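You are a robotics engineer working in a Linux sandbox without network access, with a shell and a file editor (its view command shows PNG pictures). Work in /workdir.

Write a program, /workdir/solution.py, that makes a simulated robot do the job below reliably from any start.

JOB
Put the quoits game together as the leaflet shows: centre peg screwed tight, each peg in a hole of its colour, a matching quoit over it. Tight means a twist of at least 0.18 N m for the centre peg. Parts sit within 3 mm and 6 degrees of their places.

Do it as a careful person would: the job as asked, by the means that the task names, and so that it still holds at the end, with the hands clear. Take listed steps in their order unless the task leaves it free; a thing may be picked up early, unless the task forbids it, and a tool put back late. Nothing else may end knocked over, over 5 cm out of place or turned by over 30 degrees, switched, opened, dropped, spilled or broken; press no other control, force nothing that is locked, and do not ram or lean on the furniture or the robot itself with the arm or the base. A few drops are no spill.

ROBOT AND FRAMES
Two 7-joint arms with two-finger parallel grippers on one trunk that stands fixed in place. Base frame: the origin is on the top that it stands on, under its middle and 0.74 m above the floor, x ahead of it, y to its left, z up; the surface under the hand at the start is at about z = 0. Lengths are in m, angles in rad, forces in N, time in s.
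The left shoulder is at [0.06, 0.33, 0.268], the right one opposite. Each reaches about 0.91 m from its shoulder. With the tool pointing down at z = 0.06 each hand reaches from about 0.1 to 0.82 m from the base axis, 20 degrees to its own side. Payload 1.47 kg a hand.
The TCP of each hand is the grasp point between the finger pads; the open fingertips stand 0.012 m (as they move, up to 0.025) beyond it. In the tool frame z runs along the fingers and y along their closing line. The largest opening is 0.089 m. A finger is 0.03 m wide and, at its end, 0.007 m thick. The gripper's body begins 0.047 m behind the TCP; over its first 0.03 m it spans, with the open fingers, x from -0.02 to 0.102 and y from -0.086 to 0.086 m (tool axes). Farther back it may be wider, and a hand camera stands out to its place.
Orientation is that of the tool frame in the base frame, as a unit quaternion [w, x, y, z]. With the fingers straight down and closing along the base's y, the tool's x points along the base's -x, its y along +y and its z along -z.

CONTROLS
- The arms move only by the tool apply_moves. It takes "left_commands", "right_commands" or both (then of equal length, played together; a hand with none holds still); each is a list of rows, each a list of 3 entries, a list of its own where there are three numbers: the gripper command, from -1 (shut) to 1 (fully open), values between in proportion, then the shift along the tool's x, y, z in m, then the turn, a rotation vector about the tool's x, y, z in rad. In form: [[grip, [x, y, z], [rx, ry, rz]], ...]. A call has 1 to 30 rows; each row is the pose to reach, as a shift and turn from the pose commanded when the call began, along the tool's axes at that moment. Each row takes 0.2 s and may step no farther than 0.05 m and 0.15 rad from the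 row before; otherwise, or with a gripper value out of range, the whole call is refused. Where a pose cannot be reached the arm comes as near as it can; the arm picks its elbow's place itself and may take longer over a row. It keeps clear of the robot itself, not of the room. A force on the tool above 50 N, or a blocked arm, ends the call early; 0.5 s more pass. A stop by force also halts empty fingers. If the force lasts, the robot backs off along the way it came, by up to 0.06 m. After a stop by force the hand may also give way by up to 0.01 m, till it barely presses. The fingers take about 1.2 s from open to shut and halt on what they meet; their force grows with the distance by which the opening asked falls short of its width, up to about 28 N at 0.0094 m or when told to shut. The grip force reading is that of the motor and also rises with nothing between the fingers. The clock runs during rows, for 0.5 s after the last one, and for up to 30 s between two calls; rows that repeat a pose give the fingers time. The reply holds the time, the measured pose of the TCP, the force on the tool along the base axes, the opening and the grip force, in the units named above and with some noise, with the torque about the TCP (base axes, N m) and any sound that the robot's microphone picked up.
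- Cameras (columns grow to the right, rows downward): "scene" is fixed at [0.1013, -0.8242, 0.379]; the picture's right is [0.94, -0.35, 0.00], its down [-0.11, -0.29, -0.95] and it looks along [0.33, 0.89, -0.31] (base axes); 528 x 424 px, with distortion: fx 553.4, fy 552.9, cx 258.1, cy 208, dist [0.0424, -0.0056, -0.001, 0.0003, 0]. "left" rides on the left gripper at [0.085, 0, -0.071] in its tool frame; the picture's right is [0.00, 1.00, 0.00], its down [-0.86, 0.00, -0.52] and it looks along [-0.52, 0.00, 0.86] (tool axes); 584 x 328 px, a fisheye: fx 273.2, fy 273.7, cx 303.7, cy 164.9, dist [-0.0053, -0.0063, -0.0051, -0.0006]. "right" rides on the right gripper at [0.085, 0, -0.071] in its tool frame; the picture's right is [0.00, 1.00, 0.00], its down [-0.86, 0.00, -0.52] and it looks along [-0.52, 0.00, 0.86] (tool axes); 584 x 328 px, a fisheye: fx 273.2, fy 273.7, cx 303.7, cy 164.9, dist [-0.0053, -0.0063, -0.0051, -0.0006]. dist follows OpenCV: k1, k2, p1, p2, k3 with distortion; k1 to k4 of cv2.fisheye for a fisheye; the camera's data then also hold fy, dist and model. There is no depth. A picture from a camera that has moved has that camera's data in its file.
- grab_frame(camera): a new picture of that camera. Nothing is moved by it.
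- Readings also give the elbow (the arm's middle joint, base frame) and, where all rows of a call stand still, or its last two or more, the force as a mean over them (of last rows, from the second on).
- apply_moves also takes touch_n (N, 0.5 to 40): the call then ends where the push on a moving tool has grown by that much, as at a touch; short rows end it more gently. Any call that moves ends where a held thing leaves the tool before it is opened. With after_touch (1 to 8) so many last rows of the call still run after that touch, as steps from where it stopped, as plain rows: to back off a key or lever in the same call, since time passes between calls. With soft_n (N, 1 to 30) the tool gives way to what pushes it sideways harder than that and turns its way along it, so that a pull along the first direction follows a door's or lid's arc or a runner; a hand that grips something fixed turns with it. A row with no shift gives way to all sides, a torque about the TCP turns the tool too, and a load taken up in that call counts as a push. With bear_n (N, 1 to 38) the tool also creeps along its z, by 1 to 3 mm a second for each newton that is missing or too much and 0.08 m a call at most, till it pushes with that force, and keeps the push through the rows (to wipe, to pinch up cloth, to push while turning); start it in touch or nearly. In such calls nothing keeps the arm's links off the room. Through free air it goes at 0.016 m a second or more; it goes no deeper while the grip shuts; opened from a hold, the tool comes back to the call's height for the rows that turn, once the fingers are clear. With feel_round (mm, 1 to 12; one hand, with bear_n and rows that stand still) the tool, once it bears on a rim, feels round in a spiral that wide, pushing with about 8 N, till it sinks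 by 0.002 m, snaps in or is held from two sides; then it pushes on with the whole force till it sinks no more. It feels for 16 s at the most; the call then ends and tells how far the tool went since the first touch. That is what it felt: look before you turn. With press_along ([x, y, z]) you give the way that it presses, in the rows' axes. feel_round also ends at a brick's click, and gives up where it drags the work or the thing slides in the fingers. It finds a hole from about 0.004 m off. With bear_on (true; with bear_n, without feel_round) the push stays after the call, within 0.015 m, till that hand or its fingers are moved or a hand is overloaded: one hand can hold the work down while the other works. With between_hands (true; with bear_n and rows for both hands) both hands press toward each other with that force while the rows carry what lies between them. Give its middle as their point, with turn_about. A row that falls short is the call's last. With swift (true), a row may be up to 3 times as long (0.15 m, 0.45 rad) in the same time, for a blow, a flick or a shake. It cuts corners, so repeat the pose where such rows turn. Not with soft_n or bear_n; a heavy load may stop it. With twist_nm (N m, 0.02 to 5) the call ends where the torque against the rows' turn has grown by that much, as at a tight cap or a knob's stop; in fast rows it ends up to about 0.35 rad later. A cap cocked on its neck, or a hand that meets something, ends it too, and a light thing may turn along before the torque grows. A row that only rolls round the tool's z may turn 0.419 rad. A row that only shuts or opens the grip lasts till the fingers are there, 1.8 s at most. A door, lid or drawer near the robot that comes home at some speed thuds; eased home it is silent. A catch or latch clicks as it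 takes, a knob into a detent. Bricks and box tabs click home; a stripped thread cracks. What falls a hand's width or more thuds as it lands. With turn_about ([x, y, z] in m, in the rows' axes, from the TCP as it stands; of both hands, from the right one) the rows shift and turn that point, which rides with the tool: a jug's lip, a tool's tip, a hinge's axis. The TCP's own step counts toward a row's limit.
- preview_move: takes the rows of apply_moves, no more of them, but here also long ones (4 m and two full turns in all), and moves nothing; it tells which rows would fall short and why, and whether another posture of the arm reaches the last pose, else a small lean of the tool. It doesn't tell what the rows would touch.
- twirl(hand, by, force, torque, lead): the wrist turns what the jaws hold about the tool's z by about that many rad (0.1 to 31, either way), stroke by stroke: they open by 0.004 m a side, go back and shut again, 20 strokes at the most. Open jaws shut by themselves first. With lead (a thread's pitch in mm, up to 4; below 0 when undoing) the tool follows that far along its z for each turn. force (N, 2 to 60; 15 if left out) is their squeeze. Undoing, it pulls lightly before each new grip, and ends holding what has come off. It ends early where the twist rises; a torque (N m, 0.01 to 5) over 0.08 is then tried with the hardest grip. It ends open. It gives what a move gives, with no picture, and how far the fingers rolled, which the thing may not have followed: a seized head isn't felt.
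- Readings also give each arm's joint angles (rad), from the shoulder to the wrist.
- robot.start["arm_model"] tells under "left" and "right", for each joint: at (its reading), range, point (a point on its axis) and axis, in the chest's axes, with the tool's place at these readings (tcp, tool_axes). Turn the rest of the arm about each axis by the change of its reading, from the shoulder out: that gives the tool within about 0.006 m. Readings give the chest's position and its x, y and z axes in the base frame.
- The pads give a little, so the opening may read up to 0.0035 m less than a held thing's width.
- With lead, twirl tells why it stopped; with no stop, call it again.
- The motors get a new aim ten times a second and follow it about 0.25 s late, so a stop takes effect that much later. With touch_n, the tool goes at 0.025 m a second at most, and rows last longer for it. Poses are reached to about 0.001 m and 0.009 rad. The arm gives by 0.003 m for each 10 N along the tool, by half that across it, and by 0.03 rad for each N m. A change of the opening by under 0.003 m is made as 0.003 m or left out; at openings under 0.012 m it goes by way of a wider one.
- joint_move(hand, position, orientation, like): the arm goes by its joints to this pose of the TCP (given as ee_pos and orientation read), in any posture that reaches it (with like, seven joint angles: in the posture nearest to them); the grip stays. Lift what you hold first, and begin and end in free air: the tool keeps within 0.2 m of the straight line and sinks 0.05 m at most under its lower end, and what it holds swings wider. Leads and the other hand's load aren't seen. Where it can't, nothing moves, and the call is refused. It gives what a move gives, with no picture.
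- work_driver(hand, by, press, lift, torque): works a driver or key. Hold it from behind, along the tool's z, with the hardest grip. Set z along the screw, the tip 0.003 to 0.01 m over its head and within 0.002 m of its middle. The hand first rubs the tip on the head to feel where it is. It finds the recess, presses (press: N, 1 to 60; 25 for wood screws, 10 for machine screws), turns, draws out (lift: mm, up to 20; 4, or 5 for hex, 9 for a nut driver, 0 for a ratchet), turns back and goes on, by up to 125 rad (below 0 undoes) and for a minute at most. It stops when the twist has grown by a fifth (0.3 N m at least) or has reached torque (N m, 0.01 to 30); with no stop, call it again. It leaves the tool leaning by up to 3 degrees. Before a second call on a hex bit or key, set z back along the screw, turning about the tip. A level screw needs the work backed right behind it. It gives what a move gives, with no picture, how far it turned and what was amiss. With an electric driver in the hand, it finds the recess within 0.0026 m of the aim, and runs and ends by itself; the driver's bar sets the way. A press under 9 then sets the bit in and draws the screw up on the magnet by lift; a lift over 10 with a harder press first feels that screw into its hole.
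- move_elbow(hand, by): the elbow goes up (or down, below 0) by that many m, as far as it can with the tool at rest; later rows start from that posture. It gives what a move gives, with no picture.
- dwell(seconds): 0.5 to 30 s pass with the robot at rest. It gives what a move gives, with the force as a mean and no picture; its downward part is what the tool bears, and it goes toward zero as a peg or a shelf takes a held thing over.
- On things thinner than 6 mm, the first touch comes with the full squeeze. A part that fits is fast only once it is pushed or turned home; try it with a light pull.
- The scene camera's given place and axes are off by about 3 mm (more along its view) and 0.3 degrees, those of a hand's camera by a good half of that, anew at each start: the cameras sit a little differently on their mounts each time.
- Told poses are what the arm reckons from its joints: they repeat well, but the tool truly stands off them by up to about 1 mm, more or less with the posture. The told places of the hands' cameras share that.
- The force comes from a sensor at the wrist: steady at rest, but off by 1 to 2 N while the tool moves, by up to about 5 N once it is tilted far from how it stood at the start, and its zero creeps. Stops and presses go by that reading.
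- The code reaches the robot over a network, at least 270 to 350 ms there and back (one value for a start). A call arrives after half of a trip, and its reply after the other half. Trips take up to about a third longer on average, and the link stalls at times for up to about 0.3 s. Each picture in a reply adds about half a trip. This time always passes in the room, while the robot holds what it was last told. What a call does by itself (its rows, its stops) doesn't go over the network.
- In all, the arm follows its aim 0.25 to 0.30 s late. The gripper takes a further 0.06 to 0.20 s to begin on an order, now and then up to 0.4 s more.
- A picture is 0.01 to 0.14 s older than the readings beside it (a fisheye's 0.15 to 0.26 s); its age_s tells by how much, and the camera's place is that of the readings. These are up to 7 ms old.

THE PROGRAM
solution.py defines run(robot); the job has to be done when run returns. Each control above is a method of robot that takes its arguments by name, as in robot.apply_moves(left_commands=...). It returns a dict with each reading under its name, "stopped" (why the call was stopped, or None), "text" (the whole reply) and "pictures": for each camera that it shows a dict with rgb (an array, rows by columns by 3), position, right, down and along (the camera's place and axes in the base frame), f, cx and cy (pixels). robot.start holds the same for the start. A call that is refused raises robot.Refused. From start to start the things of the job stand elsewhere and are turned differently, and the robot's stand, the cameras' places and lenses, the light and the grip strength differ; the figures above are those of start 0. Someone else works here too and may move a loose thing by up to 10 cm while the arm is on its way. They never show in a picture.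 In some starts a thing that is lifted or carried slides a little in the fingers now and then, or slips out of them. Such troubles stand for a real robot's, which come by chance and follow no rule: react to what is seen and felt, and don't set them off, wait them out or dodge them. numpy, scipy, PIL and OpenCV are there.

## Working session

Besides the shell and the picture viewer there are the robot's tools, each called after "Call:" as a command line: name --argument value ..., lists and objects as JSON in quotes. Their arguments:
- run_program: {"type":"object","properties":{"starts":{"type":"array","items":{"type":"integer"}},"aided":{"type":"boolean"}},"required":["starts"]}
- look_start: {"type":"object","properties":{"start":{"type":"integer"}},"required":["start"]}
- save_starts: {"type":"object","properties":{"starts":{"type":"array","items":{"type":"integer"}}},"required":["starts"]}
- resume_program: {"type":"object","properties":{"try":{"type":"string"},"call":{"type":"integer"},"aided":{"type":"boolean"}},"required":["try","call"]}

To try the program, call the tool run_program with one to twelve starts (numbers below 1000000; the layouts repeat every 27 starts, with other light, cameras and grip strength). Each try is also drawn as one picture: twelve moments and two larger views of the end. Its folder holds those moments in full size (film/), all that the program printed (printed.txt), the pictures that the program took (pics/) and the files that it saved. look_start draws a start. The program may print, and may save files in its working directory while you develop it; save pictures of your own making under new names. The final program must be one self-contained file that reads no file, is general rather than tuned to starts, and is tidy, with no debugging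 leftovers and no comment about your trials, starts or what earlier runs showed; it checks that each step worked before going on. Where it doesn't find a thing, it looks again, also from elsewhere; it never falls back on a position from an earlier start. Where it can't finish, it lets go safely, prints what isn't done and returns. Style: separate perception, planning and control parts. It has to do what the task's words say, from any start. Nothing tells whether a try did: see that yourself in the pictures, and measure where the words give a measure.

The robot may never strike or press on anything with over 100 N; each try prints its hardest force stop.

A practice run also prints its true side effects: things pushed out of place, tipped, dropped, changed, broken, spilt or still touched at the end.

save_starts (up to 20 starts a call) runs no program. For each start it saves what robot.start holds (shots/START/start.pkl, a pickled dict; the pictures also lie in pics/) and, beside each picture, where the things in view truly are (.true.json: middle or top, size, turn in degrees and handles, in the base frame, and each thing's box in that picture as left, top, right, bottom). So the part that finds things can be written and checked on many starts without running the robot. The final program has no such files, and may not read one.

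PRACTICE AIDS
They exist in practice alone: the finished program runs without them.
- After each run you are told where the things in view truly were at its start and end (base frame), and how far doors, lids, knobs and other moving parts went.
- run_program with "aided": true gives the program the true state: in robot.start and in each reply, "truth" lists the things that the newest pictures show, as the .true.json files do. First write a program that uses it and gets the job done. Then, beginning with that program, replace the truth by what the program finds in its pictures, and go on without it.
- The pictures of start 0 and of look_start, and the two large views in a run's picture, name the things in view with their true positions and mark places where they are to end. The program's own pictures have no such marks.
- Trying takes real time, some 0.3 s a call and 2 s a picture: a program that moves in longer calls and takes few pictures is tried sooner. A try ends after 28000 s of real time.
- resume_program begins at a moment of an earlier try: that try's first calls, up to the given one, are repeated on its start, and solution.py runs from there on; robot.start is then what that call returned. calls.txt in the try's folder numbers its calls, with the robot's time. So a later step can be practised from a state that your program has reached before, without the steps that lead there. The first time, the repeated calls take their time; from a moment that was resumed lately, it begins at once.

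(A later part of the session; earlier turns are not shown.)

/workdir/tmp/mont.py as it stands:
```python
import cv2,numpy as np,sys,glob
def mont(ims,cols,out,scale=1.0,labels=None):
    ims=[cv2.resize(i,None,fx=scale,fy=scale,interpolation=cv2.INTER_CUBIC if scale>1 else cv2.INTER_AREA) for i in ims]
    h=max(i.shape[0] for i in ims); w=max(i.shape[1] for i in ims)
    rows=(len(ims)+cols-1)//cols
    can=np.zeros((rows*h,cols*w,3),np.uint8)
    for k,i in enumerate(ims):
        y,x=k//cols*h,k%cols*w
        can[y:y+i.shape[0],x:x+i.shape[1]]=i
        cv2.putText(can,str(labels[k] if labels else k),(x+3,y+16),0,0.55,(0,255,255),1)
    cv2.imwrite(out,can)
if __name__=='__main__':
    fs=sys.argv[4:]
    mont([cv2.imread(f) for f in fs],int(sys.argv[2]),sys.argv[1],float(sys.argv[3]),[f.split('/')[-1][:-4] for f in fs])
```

```bash
cd /workdir; cat src/90_job.py; cat tmp/dev.py
```

```text
# ---- The job ----------------------------------------------------------------

def survey(body):
    """Finds the room and the parts from where the hands stand, and the hand cameras' true places."""
    first = {camera: [body.view(camera, picture)] for camera, picture in body.robot.start["pictures"].items()}
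    for tries_left in (1, 0):
        for name, views in body.look_round().items():
            first[name] += views
        views = [view for own in first.values() for view in own]
        try:
            scene = Scene(find_room(ColourMap(views, (0.25, 0), 0.95, 0.004)))
            break
        except Trouble:
            if not tries_left:
                raise
            for hand in body.hands.values():
                hand.feel_toward(shift(z=0.08) @ hand.pose)
    scene.take_stock(views)
    flat = [part for part in scene.parts if part.kind in ("bar", "quoit")]
    for name in HANDS:
        body.mounts[name] = calibrate(first[name], flat, body.mounts[name])
    return scene, views


class Job:
    """Decides, from what is known of the parts, which step comes next."""

    def __init__(self, robot):
        self.body = Body(robot)
        self.scene, views = survey(self.body)
        self.worker = Worker(self.body, self.scene)
        self.planner = self.worker.planner
        self.first_views, self.site, self.shifted, self.put_backs = views, None, [], 0
        self.tight = self.inspected = False

    def undone(self):
        seats = [f"{seat.name} in its place" for seat in self.scene.seats if not seat.part]
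        return seats + ["centre peg tight"] * (not self.tight) + ["last check"] * (not self.inspected)

    def step(self):
        scene = self.scene
        if scene.held:
            return self.put_back()
        self.put_backs = 0
        if set(scene.missing) - {scene.holder}:
            views, self.first_views = self.first_views, ()
            return self.worker.seek(views)
        self.first_views = ()
        if self.site is None:
            self.site = choose_site(self.planner)
        if scene.upper in scene.built:
            self.site = scene.lower.pose
        else:
            laid = apart(scene.lower.pose, self.site) < 0.015 and abs(wrap(heading(scene.lower.pose) - heading(self.site), np.pi)) < 0.1
            scene.seats[0].part = scene.lower if laid else None
            for part in scene.loose:
                if in_the_way(self.site, part):
                    return self.move_aside(part)
        if scene.centre in scene.built and not self.tight:
            self.worker.screw_tight()
            self.tight = True
            return None
        for stage in (scene.seats[:1], scene.seats[1:2], scene.seats[2:3], scene.seats[3:7], scene.seats[7:]):
            empty = [seat for seat in stage if not seat.part]
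            if empty:
                return self.fill([Seat("lower bar", self.site)] if empty[0] is scene.seats[0] else empty)
        self.verify(scene.seats[3:])
        self.inspected = True
        return None

    def fill(self, seats):
        """Brings a loose part into one of these seats, or a step nearer to it."""
        worker, plans = self.worker, []
        options = {part: [seat for seat in seats if seat.name == part.name] for part in self.scene.loose}
        options = {part: fitting for part, fitting in options.items() if fitting}
        for part, fitting in options.items():
            reach = not part.lying and self.planner.transfer(part, [seat.pose for seat in fitting])
            plans += [(reach, part)] if reach else []
        if not plans:
            part = next(iter(options))
            return self.make_possible(part, [seat.pose for seat in options[part]])
        reach, part = min(plans, key=lambda plan: plan[0].cost)
        if not worker.take(part, reach):
            return None
        seat = worker.bring(options[part])
        if not seat.bar:
            return self.put_down(seat.pose)
        if part.kind == "quoit":
            worker.lay_over_peg(seat)
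        else:
            worker.insert(seat)
        seat.part = part
        if not worker.confirm(seat, worker.look()):
            self.verify([seat])
        return None

    def put_down(self, pose):
        part = self.scene.held
        self.worker.set_down(pose)
        if part not in self.scene.track(self.worker.look(), part):
            self.scene.lose(part)

    def make_possible(self, part, goals):
        """Stands a peg up, passes a part to the other hand, or moves a neighbour that takes the hand's room."""
        if self.shift_part(part, goals):
            return
        stuck = not any(self.planner.picking(hand, part, grip) for hand in HANDS for _, grip in grips_of(part))
        point = part.middle if stuck else goals[0][:3, 3]
        neighbours = [other for other in self.scene.loose if other is not part and (other.kind != "peg" or other.lying)]
        neighbours.sort(key=lambda other: np.linalg.norm(other.placed_balls()[:, :3] - point, axis=1).min())
        if not any(self.shift_part(other, []) for other in neighbours[:3]):
            raise Trouble(f"no hand can bring the {part.name} to its place")

    def move_aside(self, part):
        goals = [placed.pose for placed in finished_game(self.site) if placed.name == part.name]
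        if not self.shift_part(part, goals):
            self.make_possible(part, [])

    def shift_part(self, part, goals):
        """Moves a part to a free spot from which it can go on to one of the goals; False if there is none."""
        plan = self.shifted.count(part) < 5 and stopover(self.planner, part, self.site, goals)
        if plan and self.worker.take(part, plan[0]):
            self.shifted.append(part)
            self.put_down(self.worker.bring([Seat(part.name, plan[1])]).pose)
        return bool(plan)

    def put_back(self):
        """Sets the held part down on a free spot. If it has swung round in the fingers, the table turns it back."""
        worker, part = self.worker, self.scene.held
        part.pose = worker.hand.pose @ worker.grip
        self.put_backs += 1
        for grip, lift in ((worker.grip, LIFT), (worker.first_grip, 0.17)) if self.put_backs < 4 else ():
            for upright in (True, False) if part.is_rod else (False,):
                for spot in free_spots(self.planner, part, self.site, [worker.hand.name], upright):
                    reach = self.planner.placing(worker.hand.name, part, grip, [spot], lift=lift)
                    if reach:
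                        worker.travel(reach)
                        worker.grip = grip
                        return self.put_down(spot)
        return worker.give_up_hold()

    def verify(self, seats):
        """Looks until the part of each of these seats has been seen in its place; each quoit gets a look of its own."""
        scene, unseen = self.scene, list(seats)
        for seat in reversed(seats):
            eyes = []
            while seat in unseen and len(eyes) < 3:
                view = self.worker.look_at(seat.pose[:3, 3], 0.27, eyes)
                if not view:
                    break
                eyes.append(view.eye)
                scene.track(view)
                shown = [other for other in unseen if other is seat or other.part.kind != "quoit" and in_plain_view(view, other.part)]
                unseen = [other for other in unseen if other not in shown or not self.worker.confirm(other, view)]
        for seat in unseen:
            scene.lose(seat.part)
            seat.part = None
        if unseen:
            raise Trouble("not seen in place: " + ", ".join(seat.name for seat in unseen))

    def work(self):
        troubles = 0
        for _ in range(90):
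            if not self.undone() or troubles > 16:
                return
            try:
                self.step()
            except Trouble as trouble:
                print(f"Trouble: {trouble}")
                troubles += 1
                self.recover()

    def recover(self):
        self.planner.avoid_last_attempt()
        for action in (self.worker.check_hold, self.worker.lift_clear):
            try:
                action()
            except Trouble as trouble:
                print(f"Trouble: {trouble}")

    def withdraw(self):
        """Lets go of anything still held, and takes the hands away from the game."""
        worker = self.worker
        for _ in range(5):
            with suppress(Trouble):
                if self.scene.held:
                    self.put_back()
        worker.lift_clear()
        other = other_hand(worker.hand.name)
        worker.rest(worker.hand, self.planner.parks_beside(other, self.body.postures[other], hand_balls(FULL_GAP)))


def run(robot):
    try:
        job = Job(robot)
    except Trouble as trouble:
        print(f"Nothing is done: {trouble}")
        return
    job.work()
    try:
        job.withdraw()
    except Trouble as trouble:
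        print(f"Trouble: {trouble}")
    print("Not done: " + "; ".join(job.undone()) if job.undone() else "The quoits game is put together.")
# ---- practice harness
import pickle, time, traceback
DEV = dict(truth=[], n=2, log=[], t0=time.time(), job=None, calls=0)
np.set_printoptions(suppress=True, linewidth=200, legacy='1.25')
def mm(v): return np.round(np.asarray(v) * 1000, 1).tolist()
import builtins
DIAG = open('diag.txt', 'w')
def say(*a): builtins.print('[%4.0f p%d c%d]' % (DEV.get('time', 0), DEV['n'], DEV['calls']), *a, file=DIAG, flush=True)
def print(*a): builtins.print('[%d]' % DEV.get('time', 0), *a); say(*a)
class Proxy:
    def __init__(s, r): s.r, s.start, s.Refused = r, r.start, r.Refused
    def __getattr__(s, name):
        def call(**k):
            try: rep = getattr(s.r, name)(**k)
            except s.Refused as e: say('   REFUSED', name, str(e)[:80]); raise
            DEV['calls'] += 1
            if name == 'grab_frame': DEV['truth'] = rep.get('truth', []); DEV['n'] += 1; DEV['pic'] = (k['camera'], rep['pictures'][k['camera']])
            else:
                DEV['time'] = rep['time_s']
                if rep['stopped'] and 'as much as was asked' not in rep['stopped']: say('   STOP', name, rep['stopped'][:150])
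                if name == 'joint_move':
                    d = np.array(rep[k['hand'] + '_joint angles']) - k['like']
                    if np.abs(d).max() > 0.3: say('   JM off', d.round(2), np.round(k['like'], 2))
                snd = {a: b for a, b in rep.items() if 'sound' in a or 'hear' in a}
                if snd: say('   SOUND', snd)
            return rep
        return call
def terr(part):
    T = [t for t in DEV['truth'] if t['name'].endswith(part.name if part.kind != 'holder' else 'holder')]
    if not T: return '?'
    t = min(T, key=lambda t: np.linalg.norm(part.middle - t['centre']))
    mid = part.middle if part.is_rod else carry(part.pose, [0, 0, {'quoit': .007, 'holder': .011}.get(part.kind, .016 if part.colour == 'red' else .01)])
    s = str(mm(mid - t['centre'])).replace(' ', '')
    if part.kind in ('bar', 'holder'): s += 'y%.1f' % wrap(np.degrees(heading(part.pose)) - t['yaw'], 180)
    if t['tilt'] or lean(part.pose) > .01: s += 't%d/%.1f' % (t['tilt'], np.degrees(lean(part.pose)))
    return s
def short(p): return ''.join(w[0] for w in p.name.split())
def hook(cls, name, before=None, after=None):
    f = getattr(cls, name)
    def g(self, *a, **k):
        if before: before(self, *a, **k)
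        r = f(self, *a, **k)
        if after: after(self, r, *a, **k)
        return r
    setattr(cls, name, g)
def logview(body, view, camera, picture=None):
    j = DEV['job']; sc = getattr(j, 'scene', None); w = getattr(j, 'worker', None)
    pic = picture or DEV['pic'][1]
    DEV['log'].append(dict(n=DEV['n'], camera=camera, png=cv2.imencode('.png', np.asarray(pic['rgb']))[1], pic={k: v for k, v in pic.items() if k != 'rgb'},
        st={k: v for k, v in body.readings.items() if k.startswith(('left', 'right')) and 'joints' not in k}, mount=body.mounts[camera], truth=DEV['truth'],
        parts=[(p.kind, p.colour, p.pose.copy(), p is sc.held, p in sc.built) for p in sc.parts] if sc else [], grip=w and w.grip,
        room=sc and (sc.room.table, sc.room.half_size, sc.room.leaflet)))
hook(Body, 'view', after=logview)
hook(Job, '__init__', before=lambda s, r: DEV.update(job=s), after=lambda s, r, _: say('survey: missing', [p.name for p in s.scene.missing], 'mounts', {h: (mm(s.body.mounts[h][:3, 3]), mm(rotvec(s.body.mounts[h]))) for h in HANDS}, '\n     ', ' '.join(short(p) + str(np.round(p.middle[:2], 3)) + 'L' * int(p.lying) for p in s.scene.parts)))
hook(Scene, 'track', after=lambda s, r, v, w=None: say('  track', ' '.join(short(p) + terr(p) for p in r)))
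hook(Scene, 'measure_seat', after=lambda s, r, v, seat: say('  seat', r, terr(seat.bar), mm(seat.pose[:2, 3])))
hook(Scene, 'find_seated', after=lambda s, r, v, seat: say('  seated', seat.name, '%.2f' % r[0], 'off', mm((r[1].pose - seat.pose)[:2, 3]), 'lean %.1f' % np.degrees(lean(r[1].pose)), terr(r[1])))
hook(Scene, 'take_stock', after=lambda s, r, v: say('  stock', len(v), 'missing', [p.name for p in s.missing]))
hook(Worker, 'take', before=lambda s, p, r: say('TAKE', p.name, r.hand, 'cost %.1f' % r.cost, 'at', p.middle.round(3), 'tilt %.0f' % np.degrees(np.pi - lean(r.contact)), 'q', r.posture.round(1)), after=lambda s, res, p, r: say('  took', res, s.hand.gap, s.hand.reading('grip_force')))
hook(Worker, 'bring', before=lambda s, seats: say(' BRING', [x.pose[:2, 3].round(3).tolist() for x in seats]), after=lambda s, r, seats: say('  q', s.hand.posture.round(1)))
hook(Worker, 'look_at', before=lambda s, p, *a: say(' LOOK AT', p.round(2)))
hook(Worker, 'let_go', before=lambda s: say('  let go at', mm((s.hand.pose @ s.grip)[:3, 3]), 'F', s.hand.reading('wrist_force')))
hook(Worker, 'screw_tight', before=lambda s: say('SCREW'))
hook(Worker, 'tighten', after=lambda s, r: say('  twist %.2f' % r))
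hook(Hand, 'roll', after=lambda s, r, a, st, **k: k and say('   roll %.2f' % a, 'stop' * bool(r), mm(s.pose[:3, 3]), 'F', s.reading('wrist_force'), 'M', s.reading('moment'), s.gap))
hook(HoleSearch, 'missed', before=lambda s, o: say('   miss aim', mm(s.best()), 'at', mm(o)))
hook(Worker, 'touch_down', after=lambda s, r, pose, h: say('   touch', r, mm(s.offset(pose)), 'F', s.hand.reading('wrist_force')))
hook(Worker, 'press_home', after=lambda s, r, seat, h: say('   press', r, mm(s.offset(seat.pose))))
class Enough(BaseException): pass
def cap(s):
    if DEV.get('time', 0) > CAP_S or DEV.get('tr', 0) >= CAP_T: raise Enough()
hook(Job, 'step', before=cap)
hook(Job, 'recover', before=lambda s: DEV.update(tr=DEV.get('tr', 0) + 1))
CAP_S, CAP_T = 2200, 10
hook(Job, 'work', after=lambda s, r: say('final', ' '.join(short(p) + terr(p) for p in s.scene.parts)))
hook(Job, 'verify', before=lambda s, seats: say('VERIFY', len(seats)))
hook(Scene, 'find_moved', after=lambda s, r, v, p, d: r[0] and print('MOVED', p.name, mm(r[1].middle - p.middle), terr(r[1])))
hook(Job, 'put_back', before=lambda s: say('PUT BACK'))
hook(Job, 'shift_part', before=lambda s, p, g: say('SHIFT', p.name))
_fih = find_in_hand
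def find_in_hand(view, part, tool):
    r = _fih(view, part, tool); d = inverse(tool) @ r[1].pose @ inverse(part.pose) @ tool
    say('  in hand %.2f' % r[0], 'd', mm(d[:3, 3]), 'rot', np.degrees(rotvec(d)).round(1).tolist(), 'origin moved', mm((inverse(tool) @ r[1].pose - inverse(tool) @ part.pose)[:3, 3]), terr(r[1])); return r
_fq = find_quoit_in_hand
def find_quoit_in_hand(view, part, tool, f):
    r = _fq(view, part, tool, f); say('  in hand %.2f' % r[0], 'moved', mm((r[1].pose - part.pose)[:3, 3]), terr(r[1])); return r
_cs = choose_site
def choose_site(p):
    r = _cs(p); say('site', r[:2, 3].round(3), np.degrees(heading(r)).round()); return r
def judge(job, r):
    out = []
    for seat in job.scene.seats[7:]:
        for e in reversed(DEV['log']):
            near = [t for t in e['truth'] if np.hypot(*(np.array(t['centre'][:2]) - seat.pose[:2, 3])) < .02 and 'holder' not in t['name']]
            q = [t for t in near if t['name'] == seat.name]; p = [t for t in near if t['name'] == seat.name.replace('quoit', 'peg')]
            if q and p: out.append('%.1f/z%d,%d/t%d,%d' % (1000 * np.hypot(*np.subtract(q[0]['centre'], p[0]['centre'])[:2]), round(1000 * q[0]['centre'][2]), round(1000 * p[0]['centre'][2]), q[0]['tilt'], p[0]['tilt'])); break
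        else: out.append('?')
    print('JUDGE', ' '.join(o.replace('/z27,53/t0,0', '') for o in out), 'twist', DEV.get('twist'))
hook(Job, 'work', after=judge)
hook(Worker, 'tighten', after=lambda s, r: DEV.update(twist=round(r, 2)))
_run = run
def run(robot):
    try: _run(Proxy(robot))
    except Enough: print('CAPPED')
    except Exception: print(traceback.format_exc())
    finally:
        say('END'); pickle.dump(DEV['log'], open('log.pkl', 'wb'))
```

```bash
cd /workdir; sed -n 292,342p src/60_plan.py; ls runs | tail -30
```

```text
    def others(self, part):
        return [other for other in self.parts if other is not part]

    def parks_beside(self, hand, trail, tool_balls):
        """Rests for the other arm that are clear of these postures, the best first: its present one, if that will do."""
        other = other_hand(hand)
        arm, parks = self.arms[other], self.parks[other]
        own, own_radii = self.arms[hand].spheres(trail, tool_balls)
        centres, radii = arm.spheres(parks, hand_balls(FULL_GAP))
        gaps = np.min([gap_between(centres, radii, step, own_radii) for step in own], axis=0)
        effort = np.abs(parks - self.postures[other]).sum(axis=1)
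        costs = 0.15 * effort - np.abs(arm.tool(parks)[:, 1, 3]) - 0.5 * (effort < AT_REST) + 6 * ramp(gaps, 0.1, 0.02)
        return [parks[k] for k in np.argsort(costs) if gaps[k] > 0.02]

    def reach(self, hand, contacts, costs, gaps, parts, load=NO_BALLS, lifts=(LIFT,), spin=0.0):
        """The cheapest of the contact poses that the hand can come down to, or None.

        `gaps` are the openings that the hand will have there, `load` the spheres of what it takes
        or brings, and `spin` how far it will roll each way about its z.
        """
        arm, space = self.arms[hand], self.space(hand, parts)
        empty = np.vstack([hand_balls(gap) for gap in gaps])
        laden = np.vstack([empty, load])
        costs = np.broadcast_to(costs, len(contacts))
        for failure in self.failures:
            costs = costs + 1.5 * (np.max(np.abs(contacts - failure) * [1, 1, 1, 10], axis=(1, 2)) < 0.4)
        postures, index = arm.postures(contacts, (0, 0.35, -0.35, 0.75, -0.75, 1.2, -1.2))
        best = None
        for extra, lift in enumerate(lifts if len(index) else ()):
            room = np.full(len(contacts), -1.0)
            alive = np.unique(index)
            room[alive] = space.hand_room(contacts[alive], empty)
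            heights = np.linspace(0, lift, int(lift / 0.02) + 1)[1:]
            for height in heights:
                alive = alive[room[alive] > 0.002]
                if len(alive):
                    raised = shift(z=height) @ contacts[alive]
                    room[alive] = np.minimum(room[alive], space.hand_room(raised, laden if height > 0.03 else empty))
            totals = (costs[index] + 0.8 * extra + 2 * ramp(room[index], 0.014, 0.002) + awkwardness(arm, postures)
                      + 0.04 * np.abs(postures - self.postures[hand]).sum(axis=1) + 2 * bool(spin) * np.abs(postures[:, 6]))
            order = [k for k in np.argsort(totals) if room[index[k]] > 0.002]
            if order:
                order = np.array(order)[space.arm_room(postures[order], empty) > 0]
            for k in order[:12]:
                if best and best.cost <= totals[k]:
                    break
                contact = contacts[index[k]]
                ways = [[shift(z=height) @ contact for height in np.linspace(0, lift, 3)]]
                ways += [[contact @ turn(z=roll) for roll in np.linspace(0, side * spin, 7)] for side in (1, -1) if spin]
                trails = [self.trail(space, postures[k], way, empty) for way in ways]
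                if all(trail is not None for trail in trails) and self.parks_beside(hand, np.vstack(trails), laden):
014_start16
014_start2
014_start21
014_start9
015_start16
016_start27
016_start28
016_start30
016_start31
016_start32
016_start35
016_start37
016_start38
016_start40
016_start41
016_start42
016_start43
017_start37
018_start29
018_start33
018_start34
018_start36
018_start39
018_start44
018_start45
018_start46
018_start47
018_start48
018_start49
018_start50
```

```bash
cd /workdir; cat src/50_edges.py; cat tmp/lg.py
```

```text
# ---- Exact poses from edges -------------------------------------------------

@dataclass
class Outline:
    """Edge points in a part's frame, their tangents, the way out of the part, and the colours inside."""
    points: np.ndarray
    along: np.ndarray
    out: np.ndarray
    colours: dict

    def where(self, keep):
        return Outline(self.points[keep], self.along[keep], self.out[keep], self.colours)


def tube_outline(centres, along, radius, eye, colours):
    along = np.broadcast_to(along, centres.shape)
    sight = eye - centres
    sight = sight - along * np.sum(sight * along, axis=1, keepdims=True)
    tip = np.minimum(radius / np.linalg.norm(sight, axis=1, keepdims=True), 0.9)
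    side = np.cross(along, unit(sight)) * np.sqrt(1 - tip ** 2)
    out = np.vstack([unit(sight) * tip + side, unit(sight) * tip - side])
    return Outline(np.vstack([centres, centres]) + radius * out, np.vstack([along, along]), out, colours)


def rod_outline(start, end, radius, eye, colours):
    return tube_outline(lattice([0], [0], np.arange(start, end, 0.003)), UP, radius, eye, colours)


def foot_outline(z, radius, eye, colours):
    """The stretch of a cylinder's lower rim that stands out against the background."""
    out = circle(1.0, 0.0, 40)
    rim = Outline(radius * out + z * UP, np.cross(UP, out), out - UP, colours)
    facing = np.sum(out * unit(eye - rim.points), axis=1)
    return rim.where(facing > 0.05 if eye[2] > z else facing < -0.05)


def head_outline(z, radius, eye, colours):
    sight = unit(eye - z * UP)
    across = unit(np.cross(sight, UP + 1e-6))
    out = circle(1.0, 0.0, 32)[:, :2] @ np.array([across, np.cross(sight, across)])
    return Outline(z * UP + radius * out, np.cross(sight, out), out, colours).where(out[:, 2] > -0.05)


def disc_outline(x, colour):
    out = circle(1.0, 0.0, 40)
    return Outline(circle(DISC_RADIUS, BAR[2], 40, x), np.cross(UP, out), out, {colour: 1.0})


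def stud_hole_outline():
    out = -circle(1.0, 0.0, 20)
    return Outline(circle(STUD_HOLE_RADIUS, BAR[2], 20), np.cross(UP, out), out, {"wood": 1.0, "brown": -1.0})


def top_outline(size, xs, colours):
    """Stretches of the edges of a block's top."""
    sides = lattice(np.r_[-xs, xs], [-size[1] / 2, size[1] / 2], [size[2]])
    ends = lattice([-size[0] / 2, size[0] / 2], np.linspace(-0.35, 0.35, 4) * size[1], [size[2]])
    out = np.vstack([np.sign(sides) * [0, 1, 0], np.sign(ends) * [1, 0, 0]])
    return Outline(np.vstack([sides, ends]), np.cross(UP, out), out, colours)


def quoit_outlines(view, quoit, eye):
    """The coloured sleeves, wherever the picture shows them, and the rope; undersides are lost in shadow."""
    centres = circle(QUOIT_RADIUS, QUOIT_TUBE, 72)
    sleeve = view.sample(carry(quoit.pose, centres))[0][:, COLOURS.index(quoit.colour)] > 0.5
    outlines = [tube_outline(centres[where], unit(np.cross(UP, centres[where])), radius, eye, {colour: 1.0})
                for where, radius, colour in ((sleeve, QUOIT_TUBE, quoit.colour), (~sleeve, ROPE_RADIUS, "wood"))]
    return [outline.where(outline.out[:, 2] > -0.3) for outline in outlines]


def outlines_of(view, part):
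    """The part's edges as a view's camera sees them."""
    own, eye = {part.colour: 1.0}, carry(inverse(part.pose), view.eye)
    if part.kind == "bar":
        hole = [stud_hole_outline()] if part.name == "upper bar" and part.pose[2, 3] > 0.015 else []
        return hole + [disc_outline(HOLE_OFFSET, part.colour), disc_outline(-HOLE_OFFSET, part.colour),
                       top_outline(BAR, np.linspace(0.03, 0.085, 8), {"wood": 1.0, "brown": -0.7})]
    if part.kind == "holder":
        outline = top_outline(HOLDER, np.linspace(0.005, 0.095, 8), {"mat": -1.0})
        outline.points[np.sum(outline.out * (eye - outline.points), axis=1) > 0, 2] = 0  # the foot of the sides in view
        return [outline]
    if part.kind == "quoit":
        return quoit_outlines(view, part, eye)
    if part.kind == "centre peg":
        return [foot_outline(0.0, COLLAR_RADIUS, eye, own), rod_outline(0.002, COLLAR_LENGTH - 0.001, COLLAR_RADIUS, eye, own),
                rod_outline(COLLAR_LENGTH + 0.005, 0.089, CENTRE_RADIUS, eye, own),
                head_outline(CENTRE_LENGTH - CENTRE_RADIUS, CENTRE_RADIUS, eye, own)]
    outlines = [foot_outline(TENON_LENGTH, PEG_RADIUS, eye, own), rod_outline(TENON_LENGTH + 0.002, 0.072, PEG_RADIUS, eye, own),
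                head_outline(PEG_LENGTH - PEG_RADIUS, PEG_RADIUS, eye, own)]
    return outlines + [foot_outline(0.0, TENON_RADIUS, eye, {"wood": 1.0})] * int(part.lying)


@dataclass
class Edges:
    """Outline points matched to a picture: where each was found, and how far it is trusted."""
    view: View
    points: np.ndarray
    found: np.ndarray
    normals: np.ndarray
    weights: np.ndarray

    def misses(self, pose, camera=None):
        return np.sum((self.view.project(carry(pose, self.points), camera) - self.found) * self.normals, axis=1)

    def support(self, pose):
        """The share of the outline in view that lies on an edge."""
        if len(self.points) < 12:
            return 0.0
        return np.mean((self.weights > 0.2) & (np.abs(self.misses(pose)) < 1.2))


def match_edges(view, pose, outlines, reach):
    """Looks across the outlines, `reach` pixels each way, for where the part's colours end."""
    steps = np.arange(-reach - 3.5, reach + 3.51, 0.5)
    matched = []
    for outline in outlines:
        outline = outline.where(view.sees(carry(pose, outline.points)) if len(outline.points) else [])
        if not len(outline.points):
            continue
        uv, ahead, beyond = (view.project(carry(pose, outline.points + 1e-4 * way)) for way in (0, outline.along, outline.out))
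        normals = unit((ahead - uv)[:, ::-1] * [1, -1])
        normals *= np.sign(np.sum(normals * (beyond - uv), axis=1, keepdims=True))
        lines = uv[:, None] + steps[:, None] * normals[:, None]
        inside = pixels_at(view.shares, lines) @ np.array([outline.colours.get(colour, 0.0) for colour in COLOURS])
        drop = (inside[:, :-8] - inside[:, 8:])[:, 3:-3]
        rough = np.argmax(drop * (1 - 0.3 * (steps[7:-7] / reach) ** 2), axis=1) + 7
        shade = np.sqrt(pixels_at(view.rgb, lines))
        rows = np.arange(len(uv))[:, None]
        window = rough[:, None] + np.arange(-5, 6)
        contrast = shade[rows[:, 0], rough + 6] - shade[rows[:, 0], rough - 6]
        slope = np.sum((shade[rows, window + 1] - shade[rows, window - 1]) * unit(contrast)[:, None], axis=-1)
        slope = np.maximum(slope - 0.5 * slope.max(axis=1, keepdims=True), 0) + 1e-9
        offset = np.sum(slope * steps[window], axis=1) / slope.sum(axis=1)
        weights = ramp(drop[rows[:, 0], rough - 7], 0.15, 0.5) * ramp(np.linalg.norm(contrast, axis=1), 0.3, 1.2)
        matched.append((outline.points, uv + offset[:, None] * normals, normals, weights))
    empty = (np.zeros((0, 3)), np.zeros((0, 2)), np.zeros((0, 2)), np.zeros(0))
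    return Edges(view, *map(np.concatenate, zip(empty, *matched)))


def match_part(view, part, reach):
    return match_edges(view, part.pose, outlines_of(view, part), reach)


def adjust(misses, weights, spreads, start, scale):
    """Robust least squares for unknowns that are expected within `spreads` of zero."""
    values = np.array(start, float)
    free = np.flatnonzero(spreads)
    for _ in range(4):
        miss = misses(values)
        slopes = np.array([misses(values + 1e-5 * np.eye(len(values))[k]) - miss for k in free]).T / 1e-5
        trust = weights / (1 + (miss / scale) ** 2) ** 2 / scale ** 2
        prior = 1 / np.asarray(spreads)[free] ** 2
        values[free] -= np.linalg.solve(slopes.T @ (slopes * trust[:, None]) + np.diag(prior),
                                        slopes.T @ (trust * miss) + prior * values[free])
    return values


def nudge(values):
    return shift(*values[:3]) @ turn(*values[3:])


ON_TABLE = (0.01, 0.01, 0, 0, 0, 0.1)
NEAR_TABLE = (0.01, 0.01, 0.002, 0.002, 0.002, 0.1)
IN_HAND = (0.006, 0.002, 0.003, 0.03, 0.1, 0.03)
ROD_IN_HAND = (0.003, 0.002, 0.003, 0, 0, 0)
MOUNT = (0.0015, 0.0015, 0.002, 0.003, 0.003, 0.003)


def fit(view, part, spreads=ON_TABLE, frame=None, reaches=(7, 4, 2, 2), outlines=None):
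    """Shifts and turns a part, along and about the axes of `frame`, onto its edges in a picture.

    Returns the support that the edges give, and the part in its new pose.
    """
    frame = shift(*part.middle) if frame is None else frame
    local, values = inverse(frame) @ part.pose, np.zeros(6)
    for reach in reaches:
        edges = match_edges(view, part.pose, outlines, reach) if outlines else match_part(view, part, reach)
        if edges.weights.sum() < 5:
            return 0.0, part
        values = adjust(lambda v: edges.misses(frame @ nudge(v) @ local), edges.weights, spreads, values, 0.45 * reach)
        part = part.at(frame @ nudge(values) @ local)
    return edges.support(part.pose), part


def along_sight(eye, pose, point, height):
    """Slides a pose along the line of sight through one of its points, until that point is at this height.

    A picture tells directions far better than distances. Two things that are placed in this way
    share the camera's errors, so that these drop out of the way from one to the other.
    """
    place = carry(pose, point)
    return shift(*(place - eye) * (height - place[2]) / (place[2] - eye[2])) @ pose


def fit_bar(view, bar, point, reaches=(7, 4, 2, 2)):
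    """Like `fit`, for a bar on the table, with the best accuracy at one point of its top."""
    support, found = fit(view, bar, NEAR_TABLE, reaches=reaches)
    x, y, _ = carry(along_sight(view.eye, found.pose, point, BAR[2]), point)
    return support, bar.at(flat_pose(x, y, heading(found.pose)) @ shift(-point[0], -point[1]))


def calibrate(views, parts, mount):
    """The camera's true place on its mount: the one at which all views agree on where the parts are."""
    poses, values = [part.pose for part in parts], np.zeros(6 + 3 * len(parts))
    values[:6] = np.r_[mount[:3, 3], rotvec(mount)]

    def placed(v, k):
        return poses[k] @ flat_pose(*v[6 + 3 * k:9 + 3 * k])

    for reach in (4, 2, 2):
        seen = []
        for view in views:
            view.pose = view.given @ nudge(values[:6])
            seen += [(k, match_part(view, part.at(placed(values, k)), reach)) for k, part in enumerate(parts)
                     if np.linalg.norm(part.middle - view.eye) < min(0.6, 1.8 * view.eye[2])]
        seen = [(k, edges) for k, edges in seen if edges.weights.sum() > 15]
        if not seen:
            return mount
        values = adjust(lambda v: np.concatenate([e.misses(placed(v, k), e.view.given @ nudge(v[:6])) for k, e in seen]),
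                        0.2 * np.concatenate([edges.weights for _, edges in seen]),
                        np.r_[MOUNT, [0.01, 0.01, 0.05] * len(parts)], values, 0.4 * reach)
    for view in views:
        view.pose = view.given @ nudge(values[:6])
    return nudge(values[:6])
import sys,pickle,time,glob; sys.path.insert(0,'/workdir/tmp')
from sol import *
from mont import mont
np.set_printoptions(suppress=True, linewidth=200, legacy='1.25')
st0=pickle.load(open('/workdir/shots/0/start.pkl','rb')); arms={h:Arm(st0,h) for h in HANDS}
def mm(v): return np.round(np.asarray(v) * 1000, 1).tolist()
def load(run):
    L=pickle.load(open((glob.glob(f'/workdir/runs/{run}/log.pkl')+glob.glob(f'/workdir/runs/{run}*/log.pkl'))[0],'rb')); return {e['n']:e for e in L[3:]}|{i:e for i,e in enumerate(L[:3])}
def toolof(st,h):
    T=shift(*st[h+'_ee_pos']);T[:3,:3]=Rotation.from_quat(np.roll(st[h+'_orientation'],-1)).as_matrix();return T
def viewof(e,mount=None):
    v=View(dict(e['pic'],rgb=cv2.imdecode(e['png'],1)),e['mount'] if mount is None else mount); st=e['st']
    for h in HANDS:
        C,r=arms[h].spheres(st[h+'_joint angles'],hand_balls(st[h+'_finger_gap'])); v.hide(np.c_[C[0],r])
    v.hide(mast_balls()); return v
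def partsof(e):
    P=[];held=None;built=[]
    for k,c,pose,h,b in e['parts']:
        p=Part(k,c,pose); P.append(p)
        if h: held=p; p.pose=toolof(e['st'],e['camera'])@e['grip']
        if b: built.append(p)
    return P,held,built
def named(P,n): return [p for p in P if p.name==n]
def draw(view,items,S=3,crop=None,reach=2,gamma=.7):
    im=cv2.resize(view.rgb[...,::-1].astype(np.uint8),None,fx=S,fy=S,interpolation=cv2.INTER_CUBIC)
    im=(255*(im/255.)**gamma).astype(np.uint8); U=[]
    for it in items:
        e,pose=(match_part(view,it,reach),it.pose) if isinstance(it,Part) else it
        if not len(e.points): continue
        uv=view.project(carry(pose,e.points)); U.append(uv)
        for a,b,w in zip(uv,e.found,e.weights):
            cv2.circle(im,tuple(np.round((a+.5)*S-.5).astype(int)),1,(255,255,255),-1)
            if w>.2: cv2.circle(im,tuple(np.round((b+.5)*S-.5).astype(int)),1,(0,255,0),-1)
    if crop is None: return im
    if np.isscalar(crop):
        U=np.vstack(U); lo=np.maximum(U.min(0)-crop,0).astype(int); hi=(U.max(0)+crop).astype(int); crop=(*lo,*hi)
    return im[crop[1]*S:crop[3]*S,crop[0]*S:crop[2]*S]
def fitin(im,w=500,h=420):
    s=min(w/im.shape[1],h/im.shape[0]); return cv2.resize(im,None,fx=s,fy=s,interpolation=cv2.INTER_AREA if s<1 else cv2.INTER_CUBIC)
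def sheet(run,ns,cols=3,w=584,crop=None,over=True):
    L=load(run); ims=[]
    for n in ns:
        e=L[n]; v=viewof(e); P,held,built=partsof(e)
        ims.append(fitin(draw(v,[p for p in P if np.linalg.norm(p.middle-v.eye)<.5] if over else [],2,crop),w,w))
    mont(ims,cols,'/workdir/tmp/a.jpg',labels=[str(n) for n in ns])
if __name__=='__main__':
    a=sys.argv; sheet(a[1],list(map(int,a[2].split(','))),int(a[3]) if len(a)>3 else 3,int(a[4]) if len(a)>4 else 584)
```

```bash
cd /workdir; grep -n -E "Trouble|TAKE|SHIFT|PUT BACK|site|survey|MOVED" runs/018_start33/diag.txt | cut -c1-200 | head -60
```

```text
2:[   8 p8 c9] survey: missing [] mounts {'left': ([0.4, -0.9, 0.7], [2.3, -0.1, -0.1]), 'right': ([-0.7, 0.4, -0.7], [-1.5, -0.2, 0.1])} 
4:[   8 p8 c9] site [ 0.425 -0.025] 90.0
5:[   8 p8 c9] TAKE lower bar right cost 0.5 at [0.231 0.307 0.01 ] tilt 0 q [ 1.3  0.6 -0.   1.5  0.   1.  -0.4]
11:[  43 p10 c19] Trouble: the lower bar cannot be brought to its place
12:[  46 p10 c20] PUT BACK
16:[  65 p11 c26] TAKE lower bar right cost 0.5 at [ 0.576 -0.2    0.01 ] tilt 0 q [ 0.2  0.2 -0.   2.1  0.   0.9 -0.6]
22:[  84 p13 c35] Trouble: the lower bar cannot be brought to its place
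23:[  84 p13 c35] PUT BACK
27:[ 105 p14 c41] TAKE lower bar right cost 0.8 at [ 0.575 -0.201  0.01 ] tilt 0 q [ 0.3  0.4 -0.   1.8  0.   1.  -0.5]
33:[ 123 p16 c50] Trouble: the lower bar cannot be brought to its place
34:[ 123 p16 c50] PUT BACK
38:[ 142 p17 c56] TAKE lower bar right cost 1.1 at [ 0.576 -0.2    0.01 ] tilt 0 q [ 0.3  0.4 -0.   1.8  0.   1.  -0.5]
44:[ 161 p19 c65] Trouble: the lower bar cannot be brought to its place
45:[ 161 p19 c65] PUT BACK
49:[ 182 p20 c71] TAKE lower bar right cost 1.8 at [ 0.575 -0.2    0.01 ] tilt 0 q [ 0.2  0.2 -0.   2.1  0.   0.8 -0.6]
55:[ 201 p22 c80] Trouble: the lower bar cannot be brought to its place
56:[ 201 p22 c80] PUT BACK
60:[ 219 p23 c86] TAKE lower bar right cost 2.0 at [ 0.576 -0.2    0.01 ] tilt 0 q [ 0.2  0.2 -0.   2.1  0.   0.9 -0.6]
66:[ 239 p25 c95] Trouble: the lower bar cannot be brought to its place
67:[ 239 p25 c95] PUT BACK
71:[ 259 p26 c101] TAKE lower bar right cost 2.3 at [ 0.576 -0.2    0.01 ] tilt 0 q [ 0.3  0.4 -0.   1.8  0.   1.  -0.5]
77:[ 278 p28 c110] Trouble: the lower bar cannot be brought to its place
78:[ 281 p28 c111] PUT BACK
82:[ 298 p29 c117] TAKE lower bar right cost 2.6 at [ 0.601 -0.175  0.01 ] tilt 0 q [ 0.3  0.5 -0.   1.6  0.   1.  -0.5]
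88:[ 318 p31 c126] Trouble: the lower bar cannot be brought to its place
89:[ 318 p31 c126] PUT BACK
93:[ 338 p32 c132] TAKE lower bar right cost 3.0 at [ 0.576 -0.201  0.01 ] tilt 40 q [ 0.5  0.  -0.4  2.4  1.4  0.4 -1.9]
103:[ 372 p35 c147] TAKE upper bar left cost 2.5 at [0.175 0.602 0.01 ] tilt 22 q [-1.2 -0.3 -0.   2.7  0.3  1.1  0.6]
118:[ 426 p39 c171] SHIFT centre peg
119:[ 426 p39 c171] TAKE centre peg left cost 1.0 at [0.398 0.415 0.014] tilt 45 q [ 0.6 -0.1 -0.3  2.6 -0.9  1.2  2.4]
128:[ 471 p42 c187] Trouble: the centre peg does not come to rest on the table
129:[ 474 p42 c188] PUT BACK
132:[ 495 p43 c194] Trouble: the centre peg does not come to rest on the table
```

```bash
cd /workdir; sed -n '1,16p;93,140p' runs/018_start33/diag.txt | cut -c1-260; cd tmp; python3 lg.py 018_start33 9,10,39,40,41,42 3 584
```

```text
[   8 p8 c9]   stock 9 missing []
[   8 p8 c9] survey: missing [] mounts {'left': ([0.4, -0.9, 0.7], [2.3, -0.1, -0.1]), 'right': ([-0.7, 0.4, -0.7], [-1.5, -0.2, 0.1])} 
      lb[0.231 0.307] ub[0.175 0.602] cp[0.398 0.415]L rp[0.383 0.625] rp[0.382 0.572] bp[0.383 0.674] bp[0.381 0.521] rq[0.352 0.238] rq[ 0.312 -0.157] bq[0.297 0.091] bq[0.154 0.025] h[0.383 0.593]
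[   8 p8 c9] site [ 0.425 -0.025] 90.0
[   8 p8 c9] TAKE lower bar right cost 0.5 at [0.231 0.307 0.01 ] tilt 0 q [ 1.3  0.6 -0.   1.5  0.   1.  -0.4]
[  28 p9 c13]   track rq[3.5,-3.2,0.0] bq[1.2,-5.8,0.0] lb[0.8,-1.7,0.0]y-0.5
[  40 p9 c17]   took True 0.0448 22.1
[  40 p9 c17]  BRING [[0.425, -0.025]]
[  43 p10 c19]   in hand 0.92 d [1.1, 0.3, -5.4] rot [0.2, -0.3, 0.2] origin moved [0.9, 0.3, -5.1] [0.0,-0.9,5.4]y-0.2
[  43 p10 c19]   track rq[-3.7,-3.6,0.0]
[  43 p10 c19] Trouble: the lower bar cannot be brought to its place
[  46 p10 c20] PUT BACK
[  61 p10 c23]    touch True [-0.1, -0.1, 0.4] F [0.2, 0.3, -1.4]
[  61 p10 c23]   let go at [574.9, -200.1, -0.0] F [0.2, 0.3, -1.4]
[  65 p11 c26]   track lb[-1.1,-1.1,0.0]y-0.5
[  65 p11 c26] TAKE lower bar right cost 0.5 at [ 0.576 -0.2    0.01 ] tilt 0 q [ 0.2  0.2 -0.   2.1  0.   0.9 -0.6]
[ 338 p32 c132] TAKE lower bar right cost 3.0 at [ 0.576 -0.201  0.01 ] tilt 40 q [ 0.5  0.  -0.4  2.4  1.4  0.4 -1.9]
[ 345 p33 c135]   track lb[-2.0,-1.7,0.0]y0.1
[ 357 p33 c139]   took True 0.0448 22.1
[ 357 p33 c139]  BRING [[0.425, -0.025]]
[ 358 p34 c141]   in hand 0.78 d [2.3, 0.8, 1.9] rot [-0.0, 0.5, -0.2] origin moved [2.7, 0.8, 1.7] [0.6,1.6,1.6]y0.0t0/0.7
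[ 358 p34 c141]   track bq[-1.9,-2.7,0.0] bq[-5.5,-2.5,0.0]
[ 360 p34 c142]   q [ 0.6 -0.  -0.2  2.5  1.1  0.7 -2. ]
[ 368 p34 c144]    touch True [0.6, -0.1, 0.4] F [0.5, -0.3, 0.6]
[ 368 p34 c144]   let go at [425.6, -25.1, 0.0] F [0.5, -0.3, 0.6]
[ 372 p35 c147]   track bq[-1.9,-0.1,0.0] bq[-5.7,-0.0,0.0] lb[-0.6,-2.0,0.0]y0.0
[ 372 p35 c147] TAKE upper bar left cost 2.5 at [0.175 0.602 0.01 ] tilt 22 q [-1.2 -0.3 -0.   2.7  0.3  1.1  0.6]
[ 384 p36 c153]   track ub[2.1,-0.1,0.0]y-0.4
[ 396 p36 c157]   took True 0.0452 21.8
[ 396 p36 c157]  BRING [[0.424, -0.028]]
[ 406 p37 c162]   in hand 0.86 d [0.1, -0.0, -0.1] rot [-0.5, -0.2, 0.2] origin moved [0.1, 0.2, 0.1] [-0.4,-1.1,0.0]y0.1
[ 406 p37 c162]   track lb[-0.3,-0.4,0.0]y-0.0 rq[0.6,-0.2,0.0] bq[2.8,-2.1,0.0]
[ 406 p37 c162]   seat True [-0.3,-0.4,0.0]y-0.0 [424.7, -26.4]
[ 409 p37 c163]   q [0.7 0.4 0.  1.8 0.3 1.2 0.6]
[ 413 p38 c165]   in hand 0.95 d [0.5, 0.1, -0.2] rot [0.6, -0.4, -0.1] origin moved [0.4, -0.1, 0.1] [-0.5,-0.4,0.7]y-0.4t0/0.7
[ 413 p38 c165]   seat True [-0.5,-0.4,-0.0]y0.0 [424.5, -26.4]
[ 421 p38 c167]    touch True [-0.2, 0.5, 0.1] F [-0.1, 0.3, -1.9]
[ 422 p38 c168]    press True [0.2, 0.1, 0.2]
[ 422 p38 c168]   let go at [424.6, -26.3, 0.2] F [0.3, 0.5, -0.8]
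[ 426 p39 c171]   seat True [-0.0,-0.2,0.0]y0.1 [425.0, -26.2]
[ 426 p39 c171]   seated upper bar 1.00 off [-0.7, -0.1] lean 0.0 [-0.7,-0.3,0.0]y0.3
[ 426 p39 c171] SHIFT centre peg
[ 426 p39 c171] TAKE centre peg left cost 1.0 at [0.398 0.415 0.014] tilt 45 q [ 0.6 -0.1 -0.3  2.6 -0.9  1.2  2.4]
[ 433 p40 c175]   track h[1.5,0.4,-0.0]y-0.1 cp[0.3,-0.2,0.3]t92/91.3
[ 444 p40 c179]   took True 0.0276 22.2
[ 444 p40 c179]  BRING [[0.425, 0.375]]
[ 450 p41 c182]   in hand 0.00 d [-0.5, -0.3, 0.5] rot [0.0, -0.0, 0.0] origin moved [-0.5, -0.3, 0.5] [0.5,2.3,-81.6]t1/0.1
[ 450 p41 c182]   track 
[ 453 p41 c183]   q [ 0.3  0.2 -0.   2.1 -0.5  1.6 -0.6]
[ 465 p41 c185]    touch False [-0.4, 0.1, -29.9] F [-0.3, 0.0, -0.5]
[ 471 p42 c187]   track 
[ 471 p42 c187] Trouble: the centre peg does not come to rest on the table
[ 474 p42 c188] PUT BACK
[ 488 p42 c192]    touch False [0.8, 0.5, -30.5] F [-0.2, 0.3, -0.6]
[ 495 p43 c194]   track 
[ 495 p43 c194] Trouble: the centre peg does not come to rest on the table
[ 498 p43 c195] CAPPED
[ 498 p43 c195] END
```

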